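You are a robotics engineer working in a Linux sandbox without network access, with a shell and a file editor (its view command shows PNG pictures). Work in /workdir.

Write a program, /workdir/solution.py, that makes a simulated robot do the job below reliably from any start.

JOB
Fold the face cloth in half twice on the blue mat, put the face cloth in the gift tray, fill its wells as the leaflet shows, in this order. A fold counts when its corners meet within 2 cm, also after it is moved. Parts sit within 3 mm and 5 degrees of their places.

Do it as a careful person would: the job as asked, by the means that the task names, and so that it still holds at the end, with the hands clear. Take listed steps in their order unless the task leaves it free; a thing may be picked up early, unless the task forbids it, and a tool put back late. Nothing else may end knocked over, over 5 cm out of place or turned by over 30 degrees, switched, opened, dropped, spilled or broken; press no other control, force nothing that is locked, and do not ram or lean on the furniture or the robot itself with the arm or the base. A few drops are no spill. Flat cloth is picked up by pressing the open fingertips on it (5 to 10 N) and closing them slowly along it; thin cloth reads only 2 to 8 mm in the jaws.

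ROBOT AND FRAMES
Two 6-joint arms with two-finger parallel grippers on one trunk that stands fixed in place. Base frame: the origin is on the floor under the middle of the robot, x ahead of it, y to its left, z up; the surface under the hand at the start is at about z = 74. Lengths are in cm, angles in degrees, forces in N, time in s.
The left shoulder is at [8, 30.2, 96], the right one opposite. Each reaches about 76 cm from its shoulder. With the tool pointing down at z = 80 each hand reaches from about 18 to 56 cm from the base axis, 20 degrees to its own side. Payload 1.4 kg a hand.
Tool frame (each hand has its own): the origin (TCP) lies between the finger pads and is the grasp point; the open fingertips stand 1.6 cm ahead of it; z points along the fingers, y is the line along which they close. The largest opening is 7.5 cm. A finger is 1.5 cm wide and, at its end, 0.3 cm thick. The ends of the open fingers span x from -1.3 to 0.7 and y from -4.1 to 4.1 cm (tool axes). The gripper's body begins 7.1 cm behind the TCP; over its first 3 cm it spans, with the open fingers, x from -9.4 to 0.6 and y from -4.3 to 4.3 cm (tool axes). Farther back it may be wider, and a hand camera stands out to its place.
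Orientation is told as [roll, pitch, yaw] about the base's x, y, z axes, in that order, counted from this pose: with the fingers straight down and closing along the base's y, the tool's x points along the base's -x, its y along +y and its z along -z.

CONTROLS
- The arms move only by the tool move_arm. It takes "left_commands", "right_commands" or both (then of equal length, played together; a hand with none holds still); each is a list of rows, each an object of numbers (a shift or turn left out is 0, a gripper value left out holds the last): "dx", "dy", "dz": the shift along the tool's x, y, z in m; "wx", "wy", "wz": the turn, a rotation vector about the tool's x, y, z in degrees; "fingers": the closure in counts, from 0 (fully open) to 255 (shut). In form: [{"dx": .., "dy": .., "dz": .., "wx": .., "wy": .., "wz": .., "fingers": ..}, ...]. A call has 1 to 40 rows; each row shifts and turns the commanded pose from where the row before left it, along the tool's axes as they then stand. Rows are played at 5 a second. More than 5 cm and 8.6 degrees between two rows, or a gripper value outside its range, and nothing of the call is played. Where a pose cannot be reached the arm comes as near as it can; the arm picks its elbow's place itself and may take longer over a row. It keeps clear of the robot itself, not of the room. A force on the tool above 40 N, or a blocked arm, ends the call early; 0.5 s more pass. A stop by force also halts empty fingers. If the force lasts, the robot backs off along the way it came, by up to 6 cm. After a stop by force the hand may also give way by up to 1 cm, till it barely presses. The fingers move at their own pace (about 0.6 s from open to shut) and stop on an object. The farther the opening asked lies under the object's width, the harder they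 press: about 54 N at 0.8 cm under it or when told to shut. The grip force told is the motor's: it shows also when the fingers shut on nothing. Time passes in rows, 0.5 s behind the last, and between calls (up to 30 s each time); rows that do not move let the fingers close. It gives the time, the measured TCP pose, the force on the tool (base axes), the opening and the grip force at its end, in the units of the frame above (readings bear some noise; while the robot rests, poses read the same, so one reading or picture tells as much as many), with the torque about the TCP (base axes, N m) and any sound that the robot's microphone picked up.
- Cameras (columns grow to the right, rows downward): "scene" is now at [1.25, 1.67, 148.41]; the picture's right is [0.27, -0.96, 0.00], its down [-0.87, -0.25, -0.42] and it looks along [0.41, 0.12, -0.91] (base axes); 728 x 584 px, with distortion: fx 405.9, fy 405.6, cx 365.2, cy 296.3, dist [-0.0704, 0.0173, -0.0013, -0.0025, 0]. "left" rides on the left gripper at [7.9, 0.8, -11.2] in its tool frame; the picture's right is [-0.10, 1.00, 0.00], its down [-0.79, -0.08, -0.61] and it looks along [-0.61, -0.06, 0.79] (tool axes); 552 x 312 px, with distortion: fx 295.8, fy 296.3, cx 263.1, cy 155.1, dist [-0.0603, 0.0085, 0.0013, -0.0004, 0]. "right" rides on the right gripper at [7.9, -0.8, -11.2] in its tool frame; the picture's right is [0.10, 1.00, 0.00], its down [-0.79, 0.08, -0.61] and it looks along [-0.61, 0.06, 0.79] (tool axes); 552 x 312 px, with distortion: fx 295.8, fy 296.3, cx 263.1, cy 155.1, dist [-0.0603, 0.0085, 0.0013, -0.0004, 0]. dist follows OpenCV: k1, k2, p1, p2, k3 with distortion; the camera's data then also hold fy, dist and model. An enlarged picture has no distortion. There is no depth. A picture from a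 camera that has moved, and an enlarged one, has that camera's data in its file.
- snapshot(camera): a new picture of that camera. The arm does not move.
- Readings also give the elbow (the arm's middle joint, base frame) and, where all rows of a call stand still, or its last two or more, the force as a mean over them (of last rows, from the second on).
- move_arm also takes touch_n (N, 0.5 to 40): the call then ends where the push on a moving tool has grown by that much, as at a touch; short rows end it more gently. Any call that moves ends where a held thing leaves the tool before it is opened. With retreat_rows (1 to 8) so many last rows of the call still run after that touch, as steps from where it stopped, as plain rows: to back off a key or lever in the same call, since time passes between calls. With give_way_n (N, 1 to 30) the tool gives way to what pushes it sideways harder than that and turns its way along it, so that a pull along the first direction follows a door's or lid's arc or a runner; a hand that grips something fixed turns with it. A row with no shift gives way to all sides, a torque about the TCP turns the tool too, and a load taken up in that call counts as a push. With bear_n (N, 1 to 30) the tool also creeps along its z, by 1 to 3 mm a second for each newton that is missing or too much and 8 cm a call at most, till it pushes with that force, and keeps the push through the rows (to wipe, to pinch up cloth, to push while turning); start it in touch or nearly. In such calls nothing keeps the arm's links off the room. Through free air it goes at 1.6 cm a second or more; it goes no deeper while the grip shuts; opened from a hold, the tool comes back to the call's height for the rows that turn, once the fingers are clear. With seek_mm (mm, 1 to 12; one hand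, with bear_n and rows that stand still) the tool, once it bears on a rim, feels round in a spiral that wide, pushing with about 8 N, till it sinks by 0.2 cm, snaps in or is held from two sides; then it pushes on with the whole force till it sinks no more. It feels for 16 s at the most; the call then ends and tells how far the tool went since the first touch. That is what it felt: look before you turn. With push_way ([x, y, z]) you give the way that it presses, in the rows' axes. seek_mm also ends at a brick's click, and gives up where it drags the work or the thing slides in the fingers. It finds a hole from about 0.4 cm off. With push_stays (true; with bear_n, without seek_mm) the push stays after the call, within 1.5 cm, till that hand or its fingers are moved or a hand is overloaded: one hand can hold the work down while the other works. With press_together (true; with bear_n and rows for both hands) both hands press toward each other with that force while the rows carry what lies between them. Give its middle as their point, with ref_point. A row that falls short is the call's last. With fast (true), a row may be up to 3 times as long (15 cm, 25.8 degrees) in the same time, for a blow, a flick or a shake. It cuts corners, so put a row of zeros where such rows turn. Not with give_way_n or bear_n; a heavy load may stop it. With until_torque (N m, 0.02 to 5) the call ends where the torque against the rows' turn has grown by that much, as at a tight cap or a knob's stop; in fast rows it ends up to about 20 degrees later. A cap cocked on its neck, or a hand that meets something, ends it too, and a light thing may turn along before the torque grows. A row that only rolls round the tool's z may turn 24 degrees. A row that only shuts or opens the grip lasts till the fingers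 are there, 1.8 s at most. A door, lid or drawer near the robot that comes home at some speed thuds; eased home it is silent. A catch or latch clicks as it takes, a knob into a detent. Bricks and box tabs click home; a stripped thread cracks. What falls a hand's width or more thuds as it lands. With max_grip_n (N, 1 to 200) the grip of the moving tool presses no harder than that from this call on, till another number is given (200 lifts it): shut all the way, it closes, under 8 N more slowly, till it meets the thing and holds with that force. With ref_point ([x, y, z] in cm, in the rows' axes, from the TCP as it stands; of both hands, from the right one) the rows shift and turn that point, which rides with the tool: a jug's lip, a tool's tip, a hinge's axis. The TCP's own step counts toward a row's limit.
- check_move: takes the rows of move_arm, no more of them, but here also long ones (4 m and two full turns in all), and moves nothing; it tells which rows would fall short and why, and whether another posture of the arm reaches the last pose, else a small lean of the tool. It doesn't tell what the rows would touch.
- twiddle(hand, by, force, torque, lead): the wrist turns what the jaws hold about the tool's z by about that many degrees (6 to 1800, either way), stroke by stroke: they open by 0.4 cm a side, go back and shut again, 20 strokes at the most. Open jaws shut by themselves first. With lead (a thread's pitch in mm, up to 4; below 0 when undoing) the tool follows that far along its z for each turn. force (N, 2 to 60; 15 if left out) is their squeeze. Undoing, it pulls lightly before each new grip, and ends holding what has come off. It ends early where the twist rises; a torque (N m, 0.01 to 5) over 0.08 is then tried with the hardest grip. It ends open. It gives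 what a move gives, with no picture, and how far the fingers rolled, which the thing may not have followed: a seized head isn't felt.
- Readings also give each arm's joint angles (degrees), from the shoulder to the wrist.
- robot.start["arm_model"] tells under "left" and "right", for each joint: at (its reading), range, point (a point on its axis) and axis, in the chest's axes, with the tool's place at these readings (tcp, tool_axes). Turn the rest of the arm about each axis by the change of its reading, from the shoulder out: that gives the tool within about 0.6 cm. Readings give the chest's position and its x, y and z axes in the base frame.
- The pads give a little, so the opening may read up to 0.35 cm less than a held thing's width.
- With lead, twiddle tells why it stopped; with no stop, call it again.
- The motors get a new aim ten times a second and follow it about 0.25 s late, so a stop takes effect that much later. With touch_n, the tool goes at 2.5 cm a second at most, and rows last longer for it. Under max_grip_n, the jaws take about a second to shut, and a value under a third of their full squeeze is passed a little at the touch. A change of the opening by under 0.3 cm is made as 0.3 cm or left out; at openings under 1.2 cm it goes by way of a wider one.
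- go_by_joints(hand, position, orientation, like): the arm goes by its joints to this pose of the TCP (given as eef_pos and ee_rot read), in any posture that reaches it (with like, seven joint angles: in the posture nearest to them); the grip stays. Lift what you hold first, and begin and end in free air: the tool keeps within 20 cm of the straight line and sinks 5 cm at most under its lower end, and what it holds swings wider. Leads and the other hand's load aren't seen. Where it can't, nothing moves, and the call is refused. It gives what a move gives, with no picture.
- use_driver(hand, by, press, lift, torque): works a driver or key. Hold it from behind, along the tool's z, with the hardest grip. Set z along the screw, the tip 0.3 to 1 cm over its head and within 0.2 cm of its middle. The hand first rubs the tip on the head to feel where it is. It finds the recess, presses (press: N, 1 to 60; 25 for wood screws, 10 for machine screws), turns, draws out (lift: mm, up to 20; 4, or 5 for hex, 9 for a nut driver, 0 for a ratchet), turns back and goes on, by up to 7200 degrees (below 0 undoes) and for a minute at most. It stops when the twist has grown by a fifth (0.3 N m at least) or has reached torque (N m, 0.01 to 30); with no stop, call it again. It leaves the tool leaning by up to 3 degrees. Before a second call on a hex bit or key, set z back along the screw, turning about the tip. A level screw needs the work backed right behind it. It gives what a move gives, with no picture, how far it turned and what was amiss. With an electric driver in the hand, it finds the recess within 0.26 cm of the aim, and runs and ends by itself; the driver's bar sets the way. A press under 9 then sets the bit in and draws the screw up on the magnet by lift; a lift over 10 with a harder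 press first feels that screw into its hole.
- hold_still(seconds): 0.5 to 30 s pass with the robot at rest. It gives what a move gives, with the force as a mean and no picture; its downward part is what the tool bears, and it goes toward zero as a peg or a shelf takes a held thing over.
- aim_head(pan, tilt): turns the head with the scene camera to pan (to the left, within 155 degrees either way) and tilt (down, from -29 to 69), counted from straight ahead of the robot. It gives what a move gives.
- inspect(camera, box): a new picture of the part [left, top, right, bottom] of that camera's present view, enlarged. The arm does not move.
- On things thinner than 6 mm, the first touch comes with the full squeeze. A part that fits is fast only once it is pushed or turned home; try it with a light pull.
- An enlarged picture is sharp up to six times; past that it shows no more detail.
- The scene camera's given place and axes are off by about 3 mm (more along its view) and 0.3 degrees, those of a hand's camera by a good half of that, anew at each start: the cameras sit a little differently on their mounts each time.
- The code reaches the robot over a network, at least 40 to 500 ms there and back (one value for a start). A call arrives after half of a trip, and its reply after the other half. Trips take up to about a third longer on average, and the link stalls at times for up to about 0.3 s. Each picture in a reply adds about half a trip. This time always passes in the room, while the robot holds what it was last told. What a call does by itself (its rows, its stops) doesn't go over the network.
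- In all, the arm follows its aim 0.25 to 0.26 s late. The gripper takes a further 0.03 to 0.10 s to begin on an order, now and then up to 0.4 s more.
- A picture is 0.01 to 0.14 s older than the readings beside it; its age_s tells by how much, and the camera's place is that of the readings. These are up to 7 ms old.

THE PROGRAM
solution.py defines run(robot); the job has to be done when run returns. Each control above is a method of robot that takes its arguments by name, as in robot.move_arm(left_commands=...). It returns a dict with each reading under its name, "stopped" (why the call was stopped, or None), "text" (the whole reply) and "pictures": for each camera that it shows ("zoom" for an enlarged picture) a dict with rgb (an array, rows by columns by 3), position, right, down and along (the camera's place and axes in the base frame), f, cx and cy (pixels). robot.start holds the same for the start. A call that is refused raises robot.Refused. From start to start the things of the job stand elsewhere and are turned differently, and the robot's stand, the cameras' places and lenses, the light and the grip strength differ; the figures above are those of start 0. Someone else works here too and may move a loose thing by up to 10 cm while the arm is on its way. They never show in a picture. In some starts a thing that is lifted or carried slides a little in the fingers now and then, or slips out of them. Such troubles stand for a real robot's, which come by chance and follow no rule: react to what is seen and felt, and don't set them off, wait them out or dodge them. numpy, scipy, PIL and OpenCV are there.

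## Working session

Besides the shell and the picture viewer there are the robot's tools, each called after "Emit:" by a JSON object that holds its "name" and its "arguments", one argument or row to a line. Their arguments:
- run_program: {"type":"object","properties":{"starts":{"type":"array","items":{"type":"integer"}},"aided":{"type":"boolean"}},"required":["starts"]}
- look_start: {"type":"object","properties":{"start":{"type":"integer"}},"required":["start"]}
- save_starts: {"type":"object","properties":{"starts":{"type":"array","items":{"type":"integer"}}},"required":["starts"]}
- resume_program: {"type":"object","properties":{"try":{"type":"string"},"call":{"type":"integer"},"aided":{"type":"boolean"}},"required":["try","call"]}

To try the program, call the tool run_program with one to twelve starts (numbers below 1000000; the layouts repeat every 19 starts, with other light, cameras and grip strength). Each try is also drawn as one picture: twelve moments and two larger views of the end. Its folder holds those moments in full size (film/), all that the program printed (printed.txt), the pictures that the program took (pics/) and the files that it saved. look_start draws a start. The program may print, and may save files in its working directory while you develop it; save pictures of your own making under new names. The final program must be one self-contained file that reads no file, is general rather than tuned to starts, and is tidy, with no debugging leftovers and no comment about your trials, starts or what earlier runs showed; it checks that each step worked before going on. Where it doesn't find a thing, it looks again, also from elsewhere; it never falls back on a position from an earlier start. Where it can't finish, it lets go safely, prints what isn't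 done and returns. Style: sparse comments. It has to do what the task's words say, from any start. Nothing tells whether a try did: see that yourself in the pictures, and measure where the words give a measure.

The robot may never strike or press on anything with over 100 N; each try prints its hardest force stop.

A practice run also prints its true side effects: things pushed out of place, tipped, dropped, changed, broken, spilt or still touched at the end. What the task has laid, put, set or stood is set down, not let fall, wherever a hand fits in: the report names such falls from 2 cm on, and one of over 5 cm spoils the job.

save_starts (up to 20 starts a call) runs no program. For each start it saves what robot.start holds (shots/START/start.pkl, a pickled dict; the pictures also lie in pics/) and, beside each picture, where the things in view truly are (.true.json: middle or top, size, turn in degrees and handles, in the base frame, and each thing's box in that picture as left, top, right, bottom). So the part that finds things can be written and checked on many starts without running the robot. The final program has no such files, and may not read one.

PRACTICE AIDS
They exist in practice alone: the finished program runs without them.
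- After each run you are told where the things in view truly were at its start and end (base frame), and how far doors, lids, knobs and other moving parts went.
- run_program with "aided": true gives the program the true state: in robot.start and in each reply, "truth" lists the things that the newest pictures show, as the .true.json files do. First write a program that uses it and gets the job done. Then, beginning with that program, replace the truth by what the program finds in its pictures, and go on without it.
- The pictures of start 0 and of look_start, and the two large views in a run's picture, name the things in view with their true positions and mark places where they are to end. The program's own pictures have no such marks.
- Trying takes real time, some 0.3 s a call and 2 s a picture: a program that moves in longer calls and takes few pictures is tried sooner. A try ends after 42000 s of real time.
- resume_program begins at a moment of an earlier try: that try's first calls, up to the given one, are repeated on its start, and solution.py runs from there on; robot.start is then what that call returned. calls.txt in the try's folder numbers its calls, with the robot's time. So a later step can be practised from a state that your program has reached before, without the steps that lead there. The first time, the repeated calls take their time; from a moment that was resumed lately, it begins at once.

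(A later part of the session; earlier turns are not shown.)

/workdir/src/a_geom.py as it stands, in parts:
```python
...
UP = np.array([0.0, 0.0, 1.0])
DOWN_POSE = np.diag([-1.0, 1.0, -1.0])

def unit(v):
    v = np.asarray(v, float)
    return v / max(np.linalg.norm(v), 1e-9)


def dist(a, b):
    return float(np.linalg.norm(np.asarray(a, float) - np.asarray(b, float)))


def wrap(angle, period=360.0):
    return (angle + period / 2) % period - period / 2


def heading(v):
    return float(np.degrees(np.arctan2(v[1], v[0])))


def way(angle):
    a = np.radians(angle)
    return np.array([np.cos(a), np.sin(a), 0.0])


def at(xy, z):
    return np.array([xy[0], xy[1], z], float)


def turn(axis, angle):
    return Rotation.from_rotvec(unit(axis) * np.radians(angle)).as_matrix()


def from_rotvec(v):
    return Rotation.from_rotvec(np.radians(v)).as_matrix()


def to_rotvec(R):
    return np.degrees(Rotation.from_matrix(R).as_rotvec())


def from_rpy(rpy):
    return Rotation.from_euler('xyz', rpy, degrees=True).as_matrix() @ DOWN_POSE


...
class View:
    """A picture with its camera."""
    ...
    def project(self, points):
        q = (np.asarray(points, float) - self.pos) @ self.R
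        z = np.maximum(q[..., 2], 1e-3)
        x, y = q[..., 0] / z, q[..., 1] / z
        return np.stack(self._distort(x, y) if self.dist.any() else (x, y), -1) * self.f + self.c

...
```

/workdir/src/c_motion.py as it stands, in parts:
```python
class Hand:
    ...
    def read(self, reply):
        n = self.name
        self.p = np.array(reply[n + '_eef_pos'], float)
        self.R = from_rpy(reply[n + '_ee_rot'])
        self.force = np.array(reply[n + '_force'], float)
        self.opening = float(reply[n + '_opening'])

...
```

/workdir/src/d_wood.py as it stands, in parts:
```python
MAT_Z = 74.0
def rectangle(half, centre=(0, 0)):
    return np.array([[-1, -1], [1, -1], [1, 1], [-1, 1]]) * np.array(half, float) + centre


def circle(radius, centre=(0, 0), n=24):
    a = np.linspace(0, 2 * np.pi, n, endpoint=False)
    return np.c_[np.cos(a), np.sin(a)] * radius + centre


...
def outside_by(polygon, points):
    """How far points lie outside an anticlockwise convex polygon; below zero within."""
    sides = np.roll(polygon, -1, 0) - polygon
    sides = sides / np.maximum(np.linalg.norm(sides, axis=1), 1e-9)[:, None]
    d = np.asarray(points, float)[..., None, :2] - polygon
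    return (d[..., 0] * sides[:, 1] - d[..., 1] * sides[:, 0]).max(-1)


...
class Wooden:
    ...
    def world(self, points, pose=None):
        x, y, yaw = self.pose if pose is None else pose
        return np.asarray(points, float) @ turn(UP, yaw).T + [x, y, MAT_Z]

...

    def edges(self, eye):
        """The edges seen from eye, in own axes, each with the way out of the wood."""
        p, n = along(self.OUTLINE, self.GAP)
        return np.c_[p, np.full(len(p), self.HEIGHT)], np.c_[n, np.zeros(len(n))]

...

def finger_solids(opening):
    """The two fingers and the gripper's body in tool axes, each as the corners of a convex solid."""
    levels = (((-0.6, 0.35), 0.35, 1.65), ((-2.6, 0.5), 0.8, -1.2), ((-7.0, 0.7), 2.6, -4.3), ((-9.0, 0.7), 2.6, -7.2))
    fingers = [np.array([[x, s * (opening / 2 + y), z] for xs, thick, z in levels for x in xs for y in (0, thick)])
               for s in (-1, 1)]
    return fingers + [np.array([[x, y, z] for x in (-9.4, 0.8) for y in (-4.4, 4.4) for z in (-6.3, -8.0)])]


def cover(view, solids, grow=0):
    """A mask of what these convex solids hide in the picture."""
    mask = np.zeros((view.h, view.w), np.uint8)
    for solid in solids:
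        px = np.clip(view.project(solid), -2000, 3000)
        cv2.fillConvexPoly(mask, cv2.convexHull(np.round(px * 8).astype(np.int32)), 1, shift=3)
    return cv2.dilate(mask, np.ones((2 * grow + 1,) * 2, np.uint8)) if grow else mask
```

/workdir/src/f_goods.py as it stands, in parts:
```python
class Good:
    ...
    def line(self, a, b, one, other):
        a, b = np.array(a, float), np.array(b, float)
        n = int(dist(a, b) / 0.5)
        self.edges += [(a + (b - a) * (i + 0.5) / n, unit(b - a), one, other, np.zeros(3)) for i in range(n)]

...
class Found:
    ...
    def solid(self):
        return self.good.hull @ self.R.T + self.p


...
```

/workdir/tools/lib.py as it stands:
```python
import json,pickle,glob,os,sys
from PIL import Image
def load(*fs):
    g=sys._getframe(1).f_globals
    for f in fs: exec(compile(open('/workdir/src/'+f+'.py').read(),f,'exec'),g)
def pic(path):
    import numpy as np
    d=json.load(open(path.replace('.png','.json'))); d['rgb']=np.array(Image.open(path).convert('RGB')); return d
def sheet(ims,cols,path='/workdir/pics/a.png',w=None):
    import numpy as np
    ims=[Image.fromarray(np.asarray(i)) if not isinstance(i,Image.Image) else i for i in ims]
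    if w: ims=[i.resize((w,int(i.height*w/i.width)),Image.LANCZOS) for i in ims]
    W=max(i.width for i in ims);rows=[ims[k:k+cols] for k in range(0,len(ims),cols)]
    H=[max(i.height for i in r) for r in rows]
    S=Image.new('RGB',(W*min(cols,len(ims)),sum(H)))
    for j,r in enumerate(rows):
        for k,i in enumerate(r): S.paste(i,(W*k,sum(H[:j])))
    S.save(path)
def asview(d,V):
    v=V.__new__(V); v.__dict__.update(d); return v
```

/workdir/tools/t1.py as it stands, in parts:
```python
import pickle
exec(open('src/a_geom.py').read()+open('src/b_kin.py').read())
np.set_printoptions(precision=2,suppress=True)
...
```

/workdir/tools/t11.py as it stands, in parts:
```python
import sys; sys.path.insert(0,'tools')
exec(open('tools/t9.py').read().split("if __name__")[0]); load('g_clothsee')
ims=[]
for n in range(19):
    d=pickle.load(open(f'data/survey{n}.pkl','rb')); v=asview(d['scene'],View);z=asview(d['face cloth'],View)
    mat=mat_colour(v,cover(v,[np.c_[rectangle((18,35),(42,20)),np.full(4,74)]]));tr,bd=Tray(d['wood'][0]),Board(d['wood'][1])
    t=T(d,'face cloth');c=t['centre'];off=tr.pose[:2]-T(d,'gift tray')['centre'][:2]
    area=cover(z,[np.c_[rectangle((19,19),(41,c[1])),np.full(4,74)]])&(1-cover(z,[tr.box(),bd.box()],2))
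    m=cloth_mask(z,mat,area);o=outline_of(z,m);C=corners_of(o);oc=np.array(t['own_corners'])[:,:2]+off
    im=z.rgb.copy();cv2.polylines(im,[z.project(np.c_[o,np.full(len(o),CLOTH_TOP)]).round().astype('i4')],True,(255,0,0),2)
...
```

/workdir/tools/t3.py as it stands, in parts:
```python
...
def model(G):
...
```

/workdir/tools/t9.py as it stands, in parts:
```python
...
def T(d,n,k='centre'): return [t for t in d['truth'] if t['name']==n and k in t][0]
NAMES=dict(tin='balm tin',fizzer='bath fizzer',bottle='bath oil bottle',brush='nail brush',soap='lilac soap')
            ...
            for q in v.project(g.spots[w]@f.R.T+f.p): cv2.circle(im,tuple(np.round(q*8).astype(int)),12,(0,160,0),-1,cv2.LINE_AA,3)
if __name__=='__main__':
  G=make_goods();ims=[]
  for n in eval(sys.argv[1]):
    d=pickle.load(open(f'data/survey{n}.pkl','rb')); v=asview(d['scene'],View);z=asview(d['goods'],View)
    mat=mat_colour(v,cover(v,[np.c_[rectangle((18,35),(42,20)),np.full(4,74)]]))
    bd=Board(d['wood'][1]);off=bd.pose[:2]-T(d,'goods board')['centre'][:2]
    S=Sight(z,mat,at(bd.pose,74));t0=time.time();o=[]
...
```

```bash
cd /workdir; cat > tools/plan.py <<'E'
import sys; sys.path.insert(0,'tools')
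exec(open('tools/t9.py').read().split("if __name__")[0])
S=3.0
def P(p): p=np.asarray(p,float); return np.stack([(82-p[...,1])*S,(72-p[...,0])*S],-1).round().astype('i4')
def rect(t,k='centre'): return rectangle(np.array(t['size'][:2])/2)@turn(UP,t['yaw'])[:2,:2].T+t[k][:2]
def plan(n):
    d=pickle.load(open(f'data/survey{n}.pkl','rb'));im=np.full((int(70*S),int(128*S),3),255,np.uint8)
    cv2.fillPoly(im,[P(rect(T(d,'blue mat','top'),'top'))],(200,220,250))
    for x in range(10,71,10): cv2.line(im,tuple(P([x,82])),tuple(P([x,-50])),(225,225,225))
    for y in range(-40,81,10): cv2.line(im,tuple(P([0,y])),tuple(P([72,y])),(225,225,225) if y else (150,150,150))
    cv2.polylines(im,[P(rectangle((8.25,42),(8.25,0)))],True,(90,90,90))
    for nme,c in(('gift tray',(150,90,40)),('goods board',(220,190,130))): cv2.fillPoly(im,[P(rect(T(d,nme)))],c)
    cv2.polylines(im,[P(rect(T(d,'gift tray','top'),'top'))],True,(255,255,255))
    for k,c in zip(NAMES.values(),((90,90,90),(0,180,220),(200,60,0),(0,120,0),(170,60,200))): cv2.fillPoly(im,[P(rect(T(d,k)))],c)
    c=T(d,'face cloth');cv2.polylines(im,[P(np.array(c['corners'])[:,:2])],True,(0,0,0))
    for i,q in enumerate(c['own_corners']): cv2.putText(im,str(i),tuple(P(q[:2])+[-4,4]),0,.4,(255,0,0))
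    for s in(-1,1):
        cv2.circle(im,tuple(P([6,30*s])),int(53*S),(120,200,120));cv2.circle(im,tuple(P([6,30*s])),3,(0,0,0))
    cv2.putText(im,str(n),(4,16),0,.55,(0,0,0),2);return im
if __name__=='__main__': sheet([plan(n) for n in range(19)],4)
E
python3 tools/plan.py
```

```text
(no output)
```

View /workdir/pics/a.png

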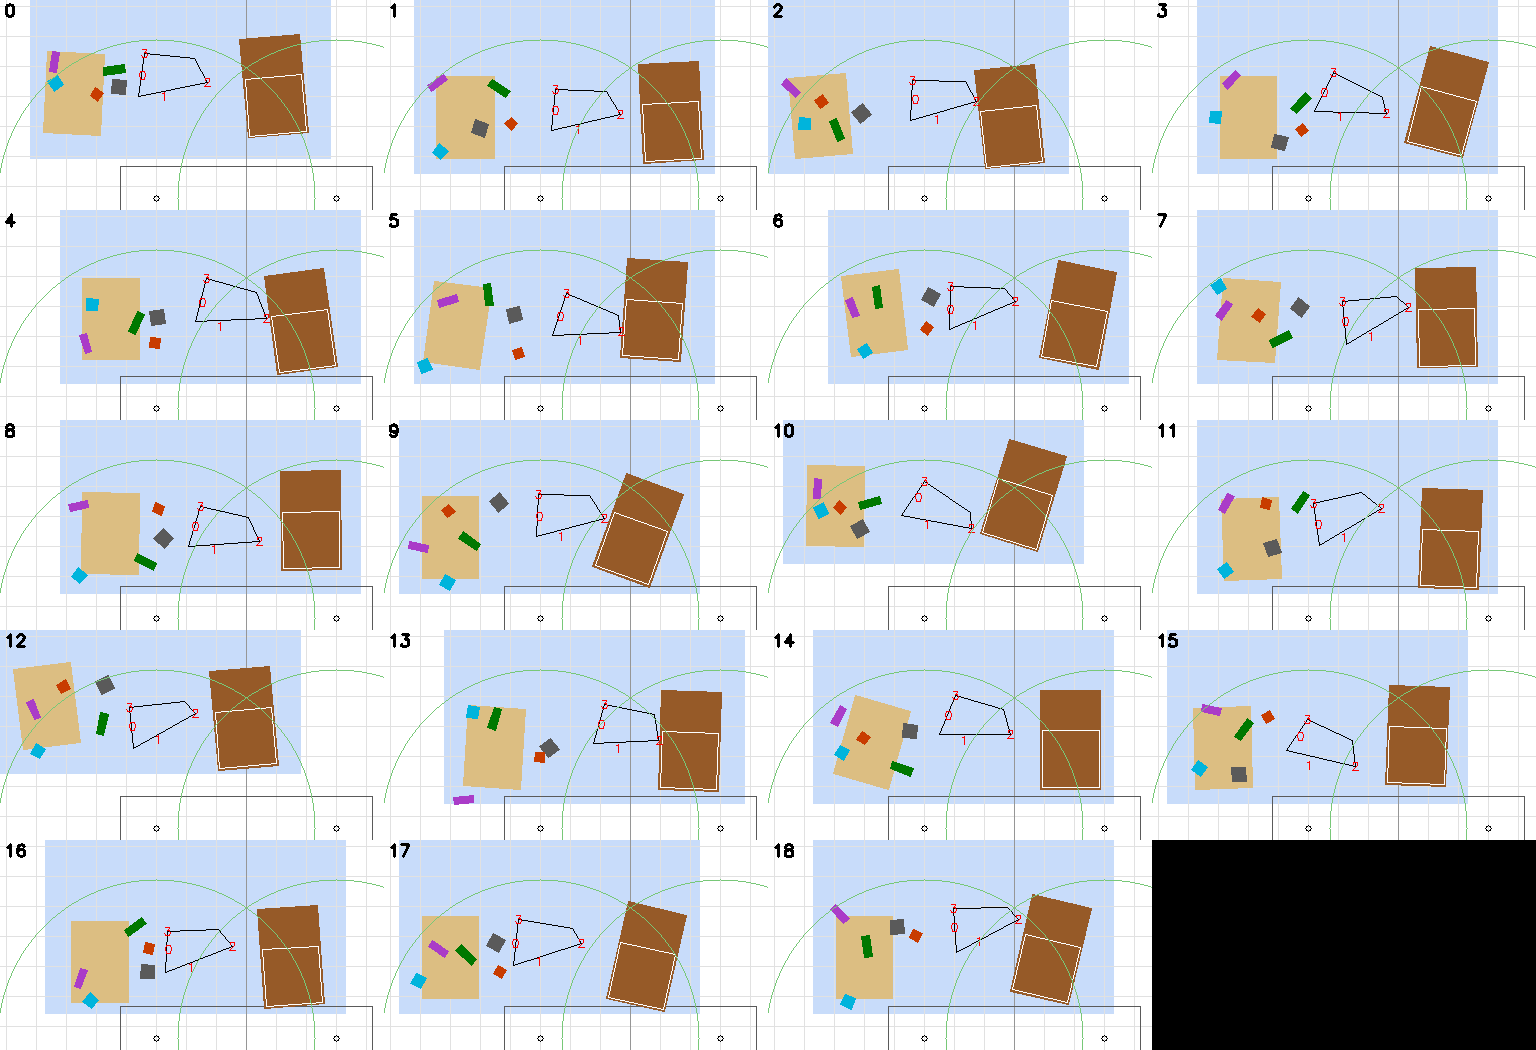

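```bash
cd /workdir; mkdir -p old; cp -r src old/src_v1; python3 - <<'E'
import re
s=open('src/a_geom.py').read()
a=s.index('def unit(v):'); b=s.index('def to_rotvec(R):')
new='''def unit(v):
    v = np.asarray(v, float)
    return v / np.maximum(np.linalg.norm(v, axis=-1, keepdims=True), 1e-9)


def dist(a, b):
    return np.linalg.norm(np.subtract(a, b), axis=-1)


def dot(a, b):
    return (a * b).sum(-1)


def wrap(angle, period=360.0):
    return (angle + period / 2) % period - period / 2


def heading(v):
    return np.degrees(np.arctan2(v[..., 1], v[..., 0]))


def way(angle):
    a = np.radians(angle)
    return np.stack([np.cos(a), np.sin(a), 0 * a], -1)


def at(xy, z):
    xy = np.asarray(xy, float)
    return np.stack(np.broadcast_arrays(xy[..., 0], xy[..., 1], z), -1)


def grid(*ranges):
    """All combinations of these values, one a row."""
    return np.stack(np.meshgrid(*ranges, indexing='ij'), -1).reshape(-1, len(ranges)).astype(float)


def apply(R, v):
    return (R @ np.asarray(v, float)[..., None])[..., 0]


def turn(axis, angle):
    return from_rotvec(unit(axis) * np.asarray(angle, float)[..., None])


def from_rotvec(v):
    v = np.radians(v)
    if v.ndim == 1:
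        return cv2.Rodrigues(v)[0]
    return Rotation.from_rotvec(v.reshape(-1, 3)).as_matrix().reshape(v.shape + (3,))


def tilt_of(R):
    return np.degrees(np.arccos(np.clip(R[..., 2, 2], -1, 1)))


'''
open('src/a_geom.py','w').write(s[:a]+new+s[b:])
E
cat > src/b_kin.py <<'E'


class Kinematics:
    """Closed-form joint angles of one arm, with the link sizes taken from the robot's arm model."""

    def __init__(self, model, chest):
        pts = np.array(model['point'], float) + chest
        axes = np.array(model['axis'], float)
        q = np.array(model['at'], float)
        tcp = np.array(model['tcp'], float) + chest
        tool = np.array(model['tool_axes'], float).T
        self.limits = np.array(model['range'], float)[[0, 1, 3, 4, 5, 6]]
        self.sign = np.sign(axes[0][2])
        self.base = at(pts[0], pts[1][2])
        self.offset = dist(pts[1], self.base)
        self.upper, self.fore = dist(pts[1], pts[3]), dist(pts[3], pts[4])
        fore = pts[4] - pts[3]
        self.crook = q[1] + q[3] - np.degrees(np.arctan2(fore @ way(self.sign * q[0]), fore[2]))
        wrist = pts[5] + axes[5] * ((pts[6] - pts[5]) @ axes[5])
        self.link = dist(wrist, pts[4])
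        self.wrist = tool.T @ (wrist - tcp)

    def chain(self, p, R):
        """Each joint's angle, point and axis, for one pose of the tool or many."""
        def ray(angle):
            return out * np.sin(angle)[..., None] + UP * np.cos(angle)[..., None]
        wrist, z = p + R @ self.wrist, R[..., 2]
        az = heading(wrist - self.base)
        out, side = way(az), way(az + 90)
        pitch = np.arctan2(dot(z, out), z[..., 2]) % (2 * np.pi)
        shoulder, knuckle = self.base + self.offset * out, wrist - self.link * ray(pitch)
        span = knuckle - shoulder
        bend = np.arccos(np.clip((dot(span, span) - self.upper ** 2 - self.fore ** 2) / (2 * self.upper * self.fore), -1, 1))
        lift = np.arctan2(dot(span, out), span[..., 2]) - np.arctan2(np.sin(bend), self.upper / self.fore + np.cos(bend))
        across = unit(side - z * dot(side, z)[..., None])
        roll = np.arctan2(dot(np.cross(across, R[..., 1]), z), dot(across, R[..., 1]))
        angles = np.degrees(np.stack([self.sign * np.radians(az), lift, bend, pitch - lift - bend,
                                      -self.sign * np.arcsin(np.clip(dot(z, side), -1, 1)), self.sign * roll], -1))
        points = [self.base, shoulder, shoulder + self.upper * ray(lift), knuckle, wrist, wrist]
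        return angles + [0, 0, self.crook, -self.crook, 90, 0], points, [UP, side, side, side, np.cross(across, z), z]

    def margin(self, p, R):
        """How far, in degrees, the nearest joint is from its end; below zero when out of reach."""
        q, points, _ = self.chain(p, R)
        room = np.minimum(q - self.limits[:, 0], self.limits[:, 1] - q).min(-1)
        return np.minimum(room, 6.0 * (self.upper + self.fore - 0.6 - dist(points[1], points[3])))

    def polar(self, p, R):
        az = heading(p - self.base)
        z = turn(UP, -az) @ R[:, 2]
        swing = unit(np.cross(-UP, z)) * np.degrees(np.arccos(np.clip(-z[2], -1, 1)))
        twist = heading(from_rotvec(-swing) @ turn(UP, -az) @ -R[:, 0])
        return np.array([az, dist(p[:2], self.base[:2]), p[2], twist, *swing[:2]])

    def pose(self, polar):
        az, r, z, twist = np.moveaxis(np.asarray(polar, float)[..., :4], -1, 0)
        swing = from_rotvec(at(np.asarray(polar)[..., 4:], 0))
        return at(self.base + way(az) * r[..., None], z), turn(UP, az) @ swing @ turn(UP, twist) @ DOWN_POSE

    def arc(self, start, goal, count):
        """Poses on a swing round the arm's base, on which no joint passes its end."""
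        return self.pose(np.linspace(self.polar(*start), self.polar(*goal), count + 1)[1:])


def grip_axes(yaw, lean=0.0, tip=0.0):
    """Fingers down, turned by yaw; lean swings them along the pads, tip across them."""
    return turn(UP, yaw) @ turn([0, -1, 0], lean) @ turn([1, 0, 0], tip) @ DOWN_POSE
E
cat > tools/t13.py <<'E'
import sys,time; sys.path.insert(0,'tools')
from lib import *
load('a_geom','b_kin'); np.set_printoptions(precision=2,suppress=True,linewidth=200)
for n in (21,27,37):
    d=pickle.load(open(f'data/cal{n}.pkl','rb'));K={h:Kinematics(d['model'][h],np.array([0,0,96.])) for h in('left','right')}
    e=[K[l[0]].chain(l[3],l[4])[0]-np.array(l[5])[[0,1,3,4,5,6]] for l in d['looks']]
    print(np.abs(e).max(0),K['left'].base,K['left'].upper,K['left'].fore,K['left'].link,K['left'].wrist,K['left'].crook)
k=K['right'];P=np.array([l[3] for l in d['looks']]);R=np.array([l[4] for l in d['looks']])
print(k.margin(P,R)[:5],k.margin(P[1],R[1]))
p,Rr=k.pose(k.polar(P[2],R[2]));print(p-P[2],abs(Rr-R[2]).max(),k.arc((P[0],R[0]),(P[1],R[1]),3)[0])
t=time.time();[k.chain(P[0],R[0]) for _ in range(1000)];print(time.time()-t)
print(grip_axes(np.array([0,90.]),np.array([10,20.]),0).shape)
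for n in range(19):
    s=pickle.load(open(f'shots/{n}/start.pkl','rb'));k=Kinematics(s['arm_model']['left'],np.array(s['chest position']));print(k.base,end='')
E
python3 tools/t13.py
```

```text
[0.08 0.09 0.22 0.13 0.08 0.09] [ 6. 30. 96.] 26.39482146179436 25.231416924144394 7.399422734941189 [ -4.4   -0.   -16.63] 13.769094644315103
[0.08 0.09 0.13 0.08 0.07 0.1 ] [ 6. 30. 96.] 26.398587083402784 25.22792896771354 7.399036644080927 [ -4.4    0.   -16.63] 13.766617567559422
[0.08 0.13 0.28 0.18 0.07 0.08] [ 6. 30. 96.] 26.405457769180973 25.228232201246286 7.40137245165146 [ -4.4   -0.   -16.62] 13.741198942642697
[13.97 40.1  30.92 31.27 34.29] 40.09799277729737
[ 0. -0.  0.] 1.1102230246251565e-16 [[34.49 -6.28 83.97]
 [31.97 -7.14 85.62]
 [29.52 -8.13 87.27]]
0.15259242057800293
(2, 3, 3)
[ 6.01 30.   95.98][ 5.98 30.01 96.  ][ 6.02 30.01 96.  ][ 6.   29.99 95.98][ 5.99 29.99 95.99][ 6.   29.98 96.  ][ 6.   30.   95.99][ 6.01 30.   96.  ][ 5.99 30.04 96.01][ 6.   30.01 96.02][ 6.   30.   96.01][ 6. 30. 96.][ 6.   30.   95.99][ 5.99 30.   96.  ][ 6.   29.99 96.01][ 5.99 30.01 95.99][ 6.   30.   95.99][ 6.01 30.01 95.98][ 6.01 30.01 96.  ]
```

```bash
cd /workdir; cat > tools/t14.py <<'E'
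import sys; sys.path.insert(0,'tools')
exec(open('tools/t9.py').read().split("if __name__")[0])
ims=[]
for n in (0,2,3,5,9,10,12,13,18):
    d=pickle.load(open(f'data/survey{n}.pkl','rb')); v=asview(d['scene'],View);im=v.rgb.copy()
    for x in (20,60,70): cv2.polylines(im,[v.project(at(np.c_[np.full(30,x),np.linspace(-40,80,30)],74)).round().astype('i4')],False,(255,0,0),1)
    ims.append(im[:440])
sheet(ims,3,w=520)
E
python3 tools/t14.py
```

```text
(no output)
```

View /workdir/pics/a.png

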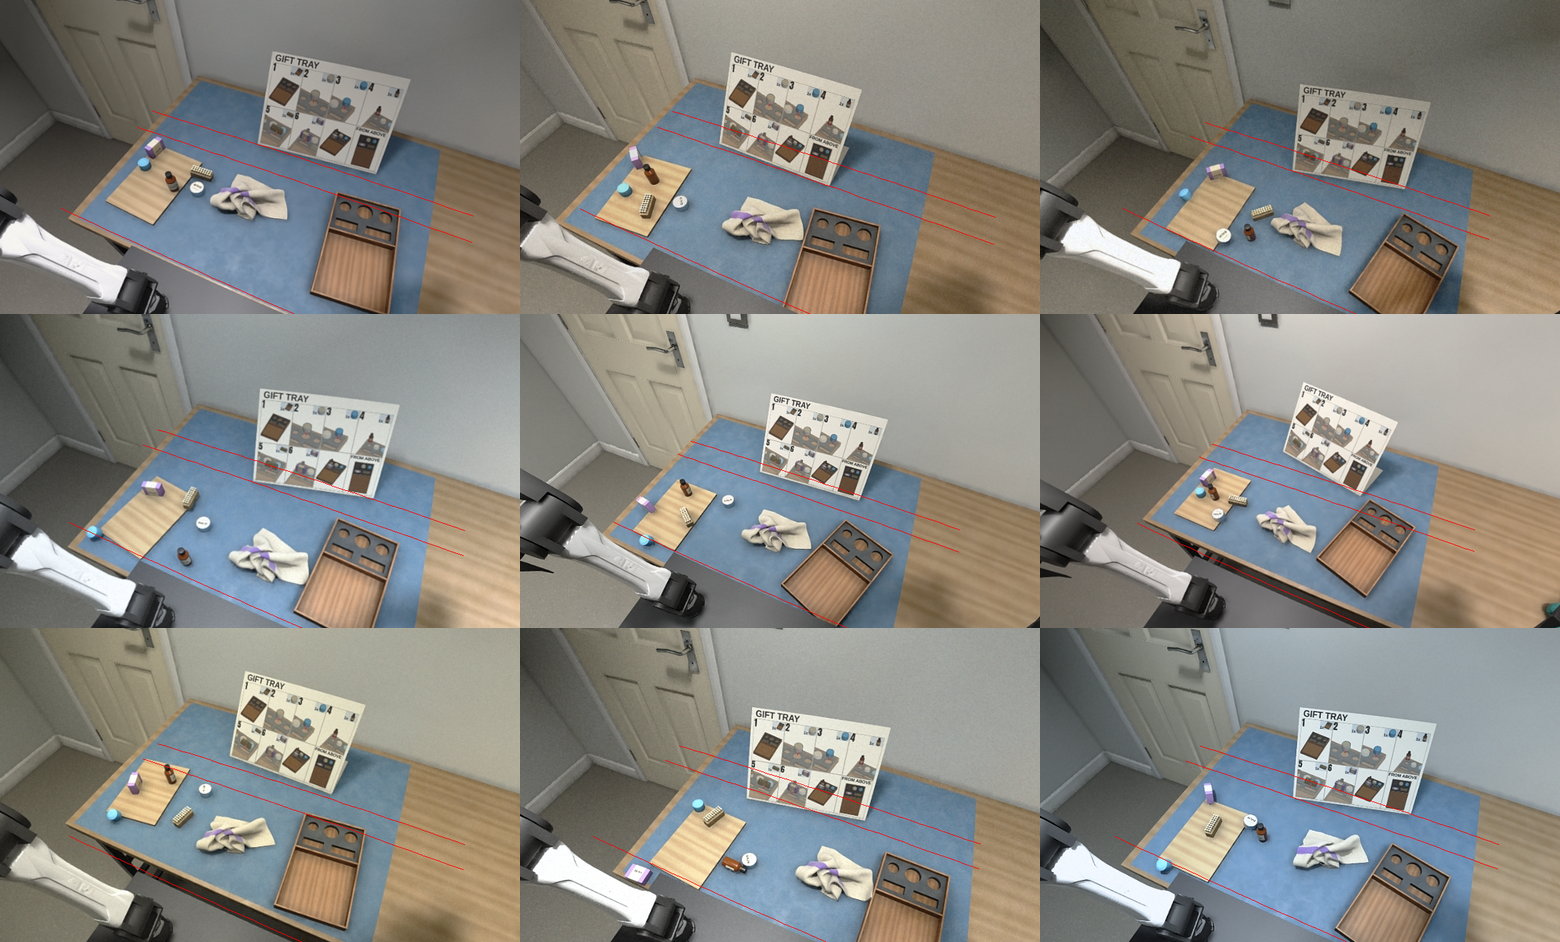

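```bash
cd /workdir; cat > src/c_motion.py <<'E'


class Mishap(Exception):
    """A step did not work."""


class Hand:
    """One arm. Its joints read with constant errors, which are learnt from its camera's pictures of the tray."""
    # Joint offsets, turn and shift of the arm's base, turn and shift of the camera's mount.
    FAULT_SPREAD = np.array([0.6, 0.6, 0.7, 2.5, 2.5, 3.0] + [0.3] * 3 + [0.5] * 3 + [0.2] * 6)
    PLAY = np.array([0.25] * 3 + [0.1] * 3)

    def __init__(self, name, start):
        self.name, self.side = name, 1 if name == 'left' else -1
        self.kin = Kinematics(start['arm_model'][name], np.array(start['chest position'], float))
        self.fault, self.looks, self.load = np.zeros(18), [], None
        self.read(start)
        self.resync()
        self.width = self.opening

    def read(self, reply):
        self.reading = np.array(reply[self.name + '_eef_pos'], float), from_rpy(reply[self.name + '_ee_rot'])
        self.opening = float(reply[self.name + '_opening'])
        self.p, self.R = self.true(*self.reading, self.fault)

    def resync(self):
        self.order, self.aim = self.reading, (self.p, self.R)

    def true(self, p, R, fault):
        """Where the tool truly is when it is read at this pose."""
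        _, points, axes = self.kin.chain(p, R)
        spins = [axis * offset for axis, offset in zip(axes, fault)]
        for point, spin in zip(points[::-1] + [at((40, 0), MAT_Z)], spins[::-1] + [fault[6:9]]):
            Q = from_rotvec(spin)
            p, R = point + apply(Q, p - point), Q @ R
        return p + fault[9:12], R

    def told(self, p, R, rounds=4):
        """The pose to ask for, to get the tool truly to this one."""
        q, Q = p, R
        for _ in range(rounds):
            a, A = self.true(q, Q, self.fault)
            q, Q = q + p - a, R @ A.swapaxes(-1, -2) @ Q
        return q, Q

    def margin(self, p, R):
        return self.kin.margin(*self.told(p, R, 1))

    def camera(self, mount, reading, fault):
        p, R = self.true(*reading, fault)
        return p + R @ (mount[0] + fault[15:]), R @ from_rotvec(fault[12:15]) @ mount[1]

    def learn(self, view, covariance):
        """Takes in a picture whose camera has been put in its true place."""
        def misses(fault):
            found = [fault / self.FAULT_SPREAD]
            for view, weight in self.looks:
                p, R = self.camera(view.mount, view.reading, fault)
                found.append(weight @ np.r_[to_rotvec(R @ view.R.T), p - view.pos])
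            return np.concatenate(found)
        self.looks.append((view, np.linalg.cholesky(np.linalg.inv(covariance + np.diag(self.PLAY ** 2))).T))
        self.fault = least_squares(misses, self.fault, loss='soft_l1', f_scale=2, diff_step=1e-4, max_nfev=8).x
        self.p, self.R = self.true(*self.reading, self.fault)
        self.aim = self.true(*self.order, self.fault)

    def rows_to(self, order, count, width):
        (p, R), rows = self.order, []
        shift, spin = (order[0] - p) / count / 100, to_rotvec(R.T @ order[1]) / count
        for i in range(1, count + 1):
            values = np.r_[(R.T @ shift).round(5), spin.round(2)].tolist()
            rows.append(dict(zip(('dx', 'dy', 'dz', 'wx', 'wy', 'wz'), values)))
            if width != self.width:
                rows[-1]['fingers'] = counts(self.width + (width - self.width) * i / count)
            R = R @ from_rotvec(spin)
        self.order, self.width = order, width
        return rows


def counts(width):
    return int(round(255 * (1 - np.clip(width, 0, 7.5) / 7.5)))


class Body:
    """The robot's calls, in true poses."""

    def __init__(self, robot):
        self.robot = robot
        self.hands = self.left, self.right = Hand('left', robot.start), Hand('right', robot.start)

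    def note(self, reply):
        for hand in self.hands:
            if hand.name + '_eef_pos' in reply:
                hand.read(reply)
        return reply

    def play(self, rows, may_stop=False, **options):
        for first in range(0, max(map(len, rows.values())), 40):
            commands = {hand.name + '_commands': some[first:first + 40] for hand, some in rows.items()}
            reply = self.note(self.robot.move_arm(**commands, **options))
            stop = reply['stopped'] or next((key for key in reply if 'out of reach' in key), None)
            if stop or 'bear_n' in options:
                for hand in rows:
                    hand.resync()
            if stop and not may_stop:
                raise Mishap(stop)
            if stop:
                return stop

    def move(self, paths, step=4.5, spin=8.0, **options):
        """Straight lines through {hand: [(place, axes), ...]}, the hands in step; a third entry is the opening."""
        rows = {hand: [] for hand in paths}
        for goals in zip(*paths.values()):
            orders = [hand.told(np.asarray(goal[0], float), goal[1]) for hand, goal in zip(paths, goals)]
            count = max(max(dist(p, hand.order[0]) / step, np.linalg.norm(to_rotvec(hand.order[1].T @ R)) / spin)
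                        for hand, (p, R) in zip(paths, orders))
            for hand, goal, order in zip(paths, goals, orders):
                rows[hand] += hand.rows_to(order, max(1, int(np.ceil(count))), goal[2] if len(goal) > 2 else hand.width)
                hand.aim = np.asarray(goal[0], float), goal[1]
        return self.play(rows, **options)

    def go(self, hand, p, R=None, **options):
        return self.move({hand: [(p, hand.aim[1] if R is None else R)]}, **options)

    def stay(self, hand, count, **options):
        return self.play({hand: [{'dx': 0.0}] * count}, **options)

    def jaws(self, hands, width, **options):
        for hand in hands:
            hand.width = width
        return self.play({hand: [{'fingers': counts(width)}] for hand in hands}, **options)

    def settle(self, hands, within=0.12, rounds=3):
        """Makes up for what the soft joints leave the tools short of their aims."""
        aims = {hand: [hand.aim] for hand in hands}
        for _ in range(rounds):
            if all(dist(hand.p, hand.aim[0]) < within for hand in hands):
                break
            for hand in hands:
                hand.resync()
            self.move(aims)

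    def snap(self, hand=None):
        camera = hand.name if hand else 'scene'
        view = View(self.note(self.robot.snapshot(camera=camera))['pictures'][camera])
        if hand:
            p, R = view.reading = hand.reading
            view.mount = R.T @ (view.pos - p), R.T @ view.R
            view.pos, view.R = hand.camera(view.mount, view.reading, hand.fault)
        return view

    def zoom(self, view, points, pad=6):
        px = view.project(np.reshape(points, (-1, 3)))
        lo = np.clip(px.min(0) - pad, 0, [view.w - 20, view.h - 20])
        hi = np.clip(px.max(0) + pad, lo + 19, [view.w - 1, view.h - 1])
        box = [int(lo[0]), int(lo[1]), int(hi[0]), int(hi[1])]
        return View(self.note(self.robot.inspect(camera='scene', box=box))['pictures']['zoom'])
E
cat > src/h_room.py <<'E'


FINGERTIP = np.array([-0.1, 0.0, 1.6])
CAMERA = np.array([7.9, 0.0, -11.2])
# Along a finger: z, the least and the greatest x, and the thickness.
FINGER = np.array([[-7.2, -9.0, 0.7, 2.6], [-4.3, -7.0, 0.7, 2.6], [-1.2, -2.6, 0.5, 0.8], [1.65, -0.6, 0.35, 0.35]])


def finger_solids(opening):
    """The two fingers and the gripper's body in tool axes, each as the corners of a convex solid."""
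    finger = np.vstack([grid((low, high), (opening / 2, opening / 2 + thick), [z]) for z, low, high, thick in FINGER])
    return [finger, finger * [1, -1, 1], grid((-9.4, 0.8), (-4.4, 4.4), (-6.3, -8.0))]


def finger_points(opening):
    levels = np.array([1.65, 0.8, 0, -1.2, -2.3, -3.3, -4.3, -5.7, -7.2])
    slices = zip(levels, *(np.interp(levels, FINGER[:, 0], FINGER[:, k]) for k in (1, 2, 3)))
    finger = np.vstack([grid(np.linspace(low, high, 2 + int((high - low) / 1.6)), (opening / 2, opening / 2 + thick), [z])
                        for z, low, high, thick in slices])
    return np.vstack([finger, finger * [1, -1, 1]])


def hand_balls():
    """The rest of the hand as rows of x, y, z and radius."""
    body = grid(np.linspace(-8.2, -0.6, 5), np.linspace(-3.1, 3.1, 4), [-8.3], [1.6])
    return np.vstack([body, [[-4.4, 0, -12.5, 5.0], [-4.4, 0, -16.6, 4.5], [4.0, 0, -12.5, 2.0], [8.0, 0, -11.8, 2.4]]])


def outline_round(points):
    flat = np.asarray(points, np.float32)[:, :2].copy()
    return cv2.approxPolyDP(cv2.convexHull(flat), 0.08, True)[:, 0].astype(float)


class Room:
    """What stands on and round the table, as upright prisms."""
    BALLS = hand_balls()

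    def __init__(self):
        self.prisms = {}
        self.put('stand', [at(rectangle((20, 42), (-3.5, 0)), 89.5)])

    def put(self, name, solids):
        self.prisms[name] = [(outline_round(solid), solid[:, 2].max()) for solid in solids]

    def gap(self, points, radii=0.0, but=(), far=4.0):
        """How far, up to far, each set of points or balls is from the nearest thing."""
        gaps, radii = np.full(points.shape[:-1], far), np.broadcast_to(radii, points.shape[:-1])
        for name, prisms in self.prisms.items():
            for outline, top in prisms if name not in but else ():
                reach = (radii + far)[..., None]
                near = ((points < at(outline.max(0), top) + reach) & (points > at(outline.min(0), 0) - reach)).all(-1)
                apart = np.maximum(outside_by(outline, points[near]), points[near][:, 2] - top) - radii[near]
                gaps[near] = np.minimum(gaps[near], apart)
        return gaps.min(-1)

    def clearance(self, hand, p, R, opening, but=(), load=None):
        """The gap between the arm, with the tool at each of these poses, and the things."""
        def placed(points):
            return points @ R.swapaxes(-1, -2) + p[..., None, :]
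        _, _, elbow, knuckle, _, _ = hand.kin.chain(p, R)[1]
        arm = np.stack([knuckle, 0.75 * knuckle + 0.25 * elbow, 0.5 * (knuckle + elbow)], -2)
        balls = np.concatenate([placed(self.BALLS[:, :3]), arm], -2)
        radii = np.r_[self.BALLS[:, 3], 5.0, 4.5, 4.5]
        points = finger_points(opening) if load is None else np.vstack([finger_points(opening), load])
        points = placed(points)
        table = np.minimum((balls[..., 2] - radii).min(-1), points[..., (points.shape[-2] > 0) * self.upper(opening), 2].min(-1)) - MAT_Z
        return np.minimum(np.minimum(self.gap(balls, radii, but) - 0.4, self.gap(points, 0.0, but)), table)

    @staticmethod
    def upper(opening):
        return np.nonzero(finger_points(opening)[:, 2] < -2)[0]

    def ease(self, hand, p, R, opening, but=(), load=None):
        """The lesser of that gap and the room left in the joints, at six degrees to the cm."""
        ease = np.atleast_1d(hand.margin(p, R) / 6)
        p, R, fit = p.reshape(-1, 3), R.reshape(-1, 3, 3), ease.reshape(-1)
        reached = np.nonzero(fit > 0)[0]
        for some in np.array_split(reached, 1 + len(reached) // 500) if len(reached) else ():
            fit[some] = np.minimum(fit[some], self.clearance(hand, p[some], R[some], opening, but, load))
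        return fit.reshape(ease.shape)
E
python3 - <<'E'
s=open('/workdir/src/h_room.py').read()
s=s.replace("""        points = finger_points(opening) if load is None else np.vstack([finger_points(opening), load])
        points = placed(points)
        table = np.minimum((balls[..., 2] - radii).min(-1), points[..., (points.shape[-2] > 0) * self.upper(opening), 2].min(-1)) - MAT_Z
        return np.minimum(np.minimum(self.gap(balls, radii, but) - 0.4, self.gap(points, 0.0, but)), table)

    @staticmethod
    def upper(opening):
        return np.nonzero(finger_points(opening)[:, 2] < -2)[0]
""","""        fingers = finger_points(opening)
        gaps = [self.gap(balls, radii, but) - 0.4, self.gap(placed(fingers), 0.0, but),
                (balls[..., 2] - radii).min(-1) - MAT_Z - 0.4, placed(fingers[fingers[:, 2] < -3])[..., 2].min(-1) - MAT_Z]
        return np.min(gaps + ([] if load is None else [self.gap(placed(load), 0.0, but)]), 0)
""")
open('/workdir/src/h_room.py','w').write(s)
s=open('/workdir/src/d_wood.py').read()
a=s.index('def finger_solids'); b=s.index('def cover(')
s=s[:a]+s[b:]
s=s.replace("""    def edges(self, eye):
        def through(""","""    def solids(self):
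        walls = [rectangle((16.5, 0.3), (0, 9.7 * s)) for s in (-1, 1)] + [rectangle((0.3, 10), (u, 0)) for u in (-16.2, 3.2, 16.2)]
        parts = [at(wall, self.HEIGHT) for wall in walls] + [at(self.INLAY, self.FOAM), at(self.OUTLINE, self.FLOOR)]
        return [self.world(part) for part in parts]

    def edges(self, eye):
        def through(""")
open('/workdir/src/d_wood.py','w').write(s)
E
cat runs/006_start8/printed.txt | head -30; cat exp/e2.py exp/e3.py exp/e5.py; ls runs/010_start8
```

```text
above t=9 l [41.6 13.9 77.7] e[0.  0.1 0.2] Fz0.8 op5.01 r [33.3 -2.3 77.6] e[-0.   0.1  0.1] Fz2.2 op5.01  
      C [[36.8,16.9,74.8],[28.9,10.5,74.3],[31.7,-4.2,74.3],[43.4,15.4,74.5]] open 0.33 top 79.9 
pressed t=10 l [41.6 13.9 75.8] e[0.  0.1 0.6] Fz14.1 op5.01 r [33.2 -2.4 76. ] e[-0.1 -0.1  0.8] Fz26.5 op4.96  
      C [[36.6,17.1,74.5],[28.9,10.5,74.3],[31.6,-4.2,74.3],[43.8,15.3,74.6]] open 0.33 top 80.0 
closed t=21 l [40.5 14.1 75.8] e[-1.1  0.3  0.6] Fz15.5 op0.45 r [33.6 -1.1 76. ] e[0.3 1.2 0.8] Fz19.2 op0.39  
      C [[36.7,17.0,74.7],[28.9,10.5,74.3],[31.9,-2.2,74.6],[41.8,15.6,75.1]] open 0.3 top 79.9 
lift t=22 l [41.4 13.8 79.9] e[-0.2 -0.  -0.1] Fz-2.3 op0.42 r [33.2 -2.2 79.8] e[-0.2  0.1 -0.2] Fz-1.5 op0.36  
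      C [[36.8,16.7,74.6],[28.9,10.5,74.3],[31.6,-3.6,78.2],[42.7,15.3,79.0]] open 0.34 top 80.3 
hang t=27 l [ 33.1  19.  105.8] e[ 0.1 -0.  -0.2] Fz-1.7 op0.42 r [ 33.1  -5.  105.9] e[ 0.1 -0.  -0.1] Fz-2.7 op0.34  
      C [[34.9,21.6,81.1],[31.8,-4.0,79.2],[33.8,-6.8,103.9],[34.1,20.2,104.6]] open 0.11 top 105.9 

def run(robot):
    b=Body(robot);L,R=b.hands
    C=np.array(truth(b)['own_corners'])
    rot=heading(C[3]-C[2])-heading(np.array([9.6,21.1]))
    b.move({L:[([22,48,98],grip_axes(0))],R:[([25,-25,96],grip_axes(0))]})
    b.head(10,62); sc=b.snap('scene')
    yr,yl=18+rot,-97+rot
    pr=C[2]+way(yr)*2+way(yr+90)*1.5; pl=C[3]+way(yl)*2+way(yl-90)*1.5
    Rr,Rl=grip_axes(yr,20),grip_axes(yl,20)
    b.jaws([L,R],5)
    b.move({L:[(at(pl,88),Rl),(at(pl,77.5),Rl)],R:[(at(pr,88),Rr),(at(pr,77.5),Rr)]});show(b,'above')
    z=74+tip_low(Rr)-.4
    b.move({L:[(at(pl,z),Rl)],R:[(at(pr,z),Rr)]},step=1);show(b,'pressed')
    b.snap('left');b.snap('right')
    b.jaws([L,R],0,10);show(b,'closed')
    b.snap('left');b.snap('right')
    b.move({L:[(at(pl,80),Rl)],R:[(at(pr,80),Rr)]},step=2);show(b,'lift')
    b.snap('left');b.snap('right')
    Rr,Rl=grip_axes(90,30),grip_axes(-90,30)
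    b.move({L:[([35,17,95],Rl),([33,19,106],Rl)],R:[([33,-5,95],Rr),([33,-5,106],Rr)]},step=2);show(b,'hang')
    b.snap('left');b.snap('right');b.zoom(sc,[[33,-12,110],[33,26,110],[33,-12,74],[33,26,74]])

def run(robot):
    print(list(robot.start))
    b=body(robot);L,R=b.hands
    sc=b.snap('scene')
    Rr,Rl=grip_axes(90,30),grip_axes(-90,30)
    def both(pts,**k): b.move({L:[([x,19,z],Rl) for x,z in pts],R:[([x,-5,z],Rr) for x,z in pts]},**k);show(b,str(pts[-1]))
    both([(26,105),(25,101)],step=2)
    both([(29,97)],step=1.5)
    both([(34,92)],step=1.5)
    both([(38,88)],step=1.5)
    b.zoom(sc,[[20,-12,74],[20,26,74],[42,-12,90],[42,26,90]])
    both([(44,82),(49,78),(50,76)],step=1.5)
    b.zoom(sc,[[20,-12,74],[20,26,74],[55,-12,74],[55,26,74]])
    b.jaws([L,R],3);show(b,'open')
    both([(51,84)])
    b.move({L:[([22,48,98],grip_axes(0))],R:[([25,-25,96],grip_axes(0))]});show(b,'end')
    b.zoom(sc,[[20,-12,74],[20,26,74],[55,-12,74],[55,26,74]])

def run(robot):
    b=body(robot);L,R=b.hands
    sc=b.snap('scene');box=[[22,-9,74],[22,26,74],[44,-9,74],[44,26,74]]
    C=corners(b)
    e=(C[0]+C[3])/2;f=(C[1]+C[2])/2;d=unit(at(f-e,0));n=np.cross(UP,d)
    a=3.5
    mid=e+n*a
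    Rg=pinch2(b,L,mid,heading(d),3.5,out=1,tip=4,flip=True,keep=1,force=9)
    p=L.aim_p.copy()
    b.move({L:[(p+d*3+UP*5,Rg)]},step=1.5);show(b,'up')
    b.snap('left');b.zoom(sc,box)
    if L.opening<.2: return
    b.move({L:[(p+d*10.5+UP*10,Rg)]},step=1.5);show(b,'up');b.zoom(sc,box)
    R2=turn(n,25)@grip_axes(heading(d)+90,12)
    b.move({L:[(p+d*17+UP*7,R2),(tool_at(at(f+n*a-d*2.5,76.3),R2,0,0),R2)]},step=1.5);show(b,'down')
    b.snap('left')
    b.jaws([L],3);show(b,'open');b.snap('left')
    b.move({L:[(L.aim_p+d*2+UP*1,R2),(L.aim_p+d*2+UP*8,Rg)]},step=2);show(b,'up')
    b.move({L:[([25,40,96],grip_axes(0))]});show(b,'end'+rt())
    b.zoom(sc,box)
calls.txt
film.png
printed.txt
solution.py
```

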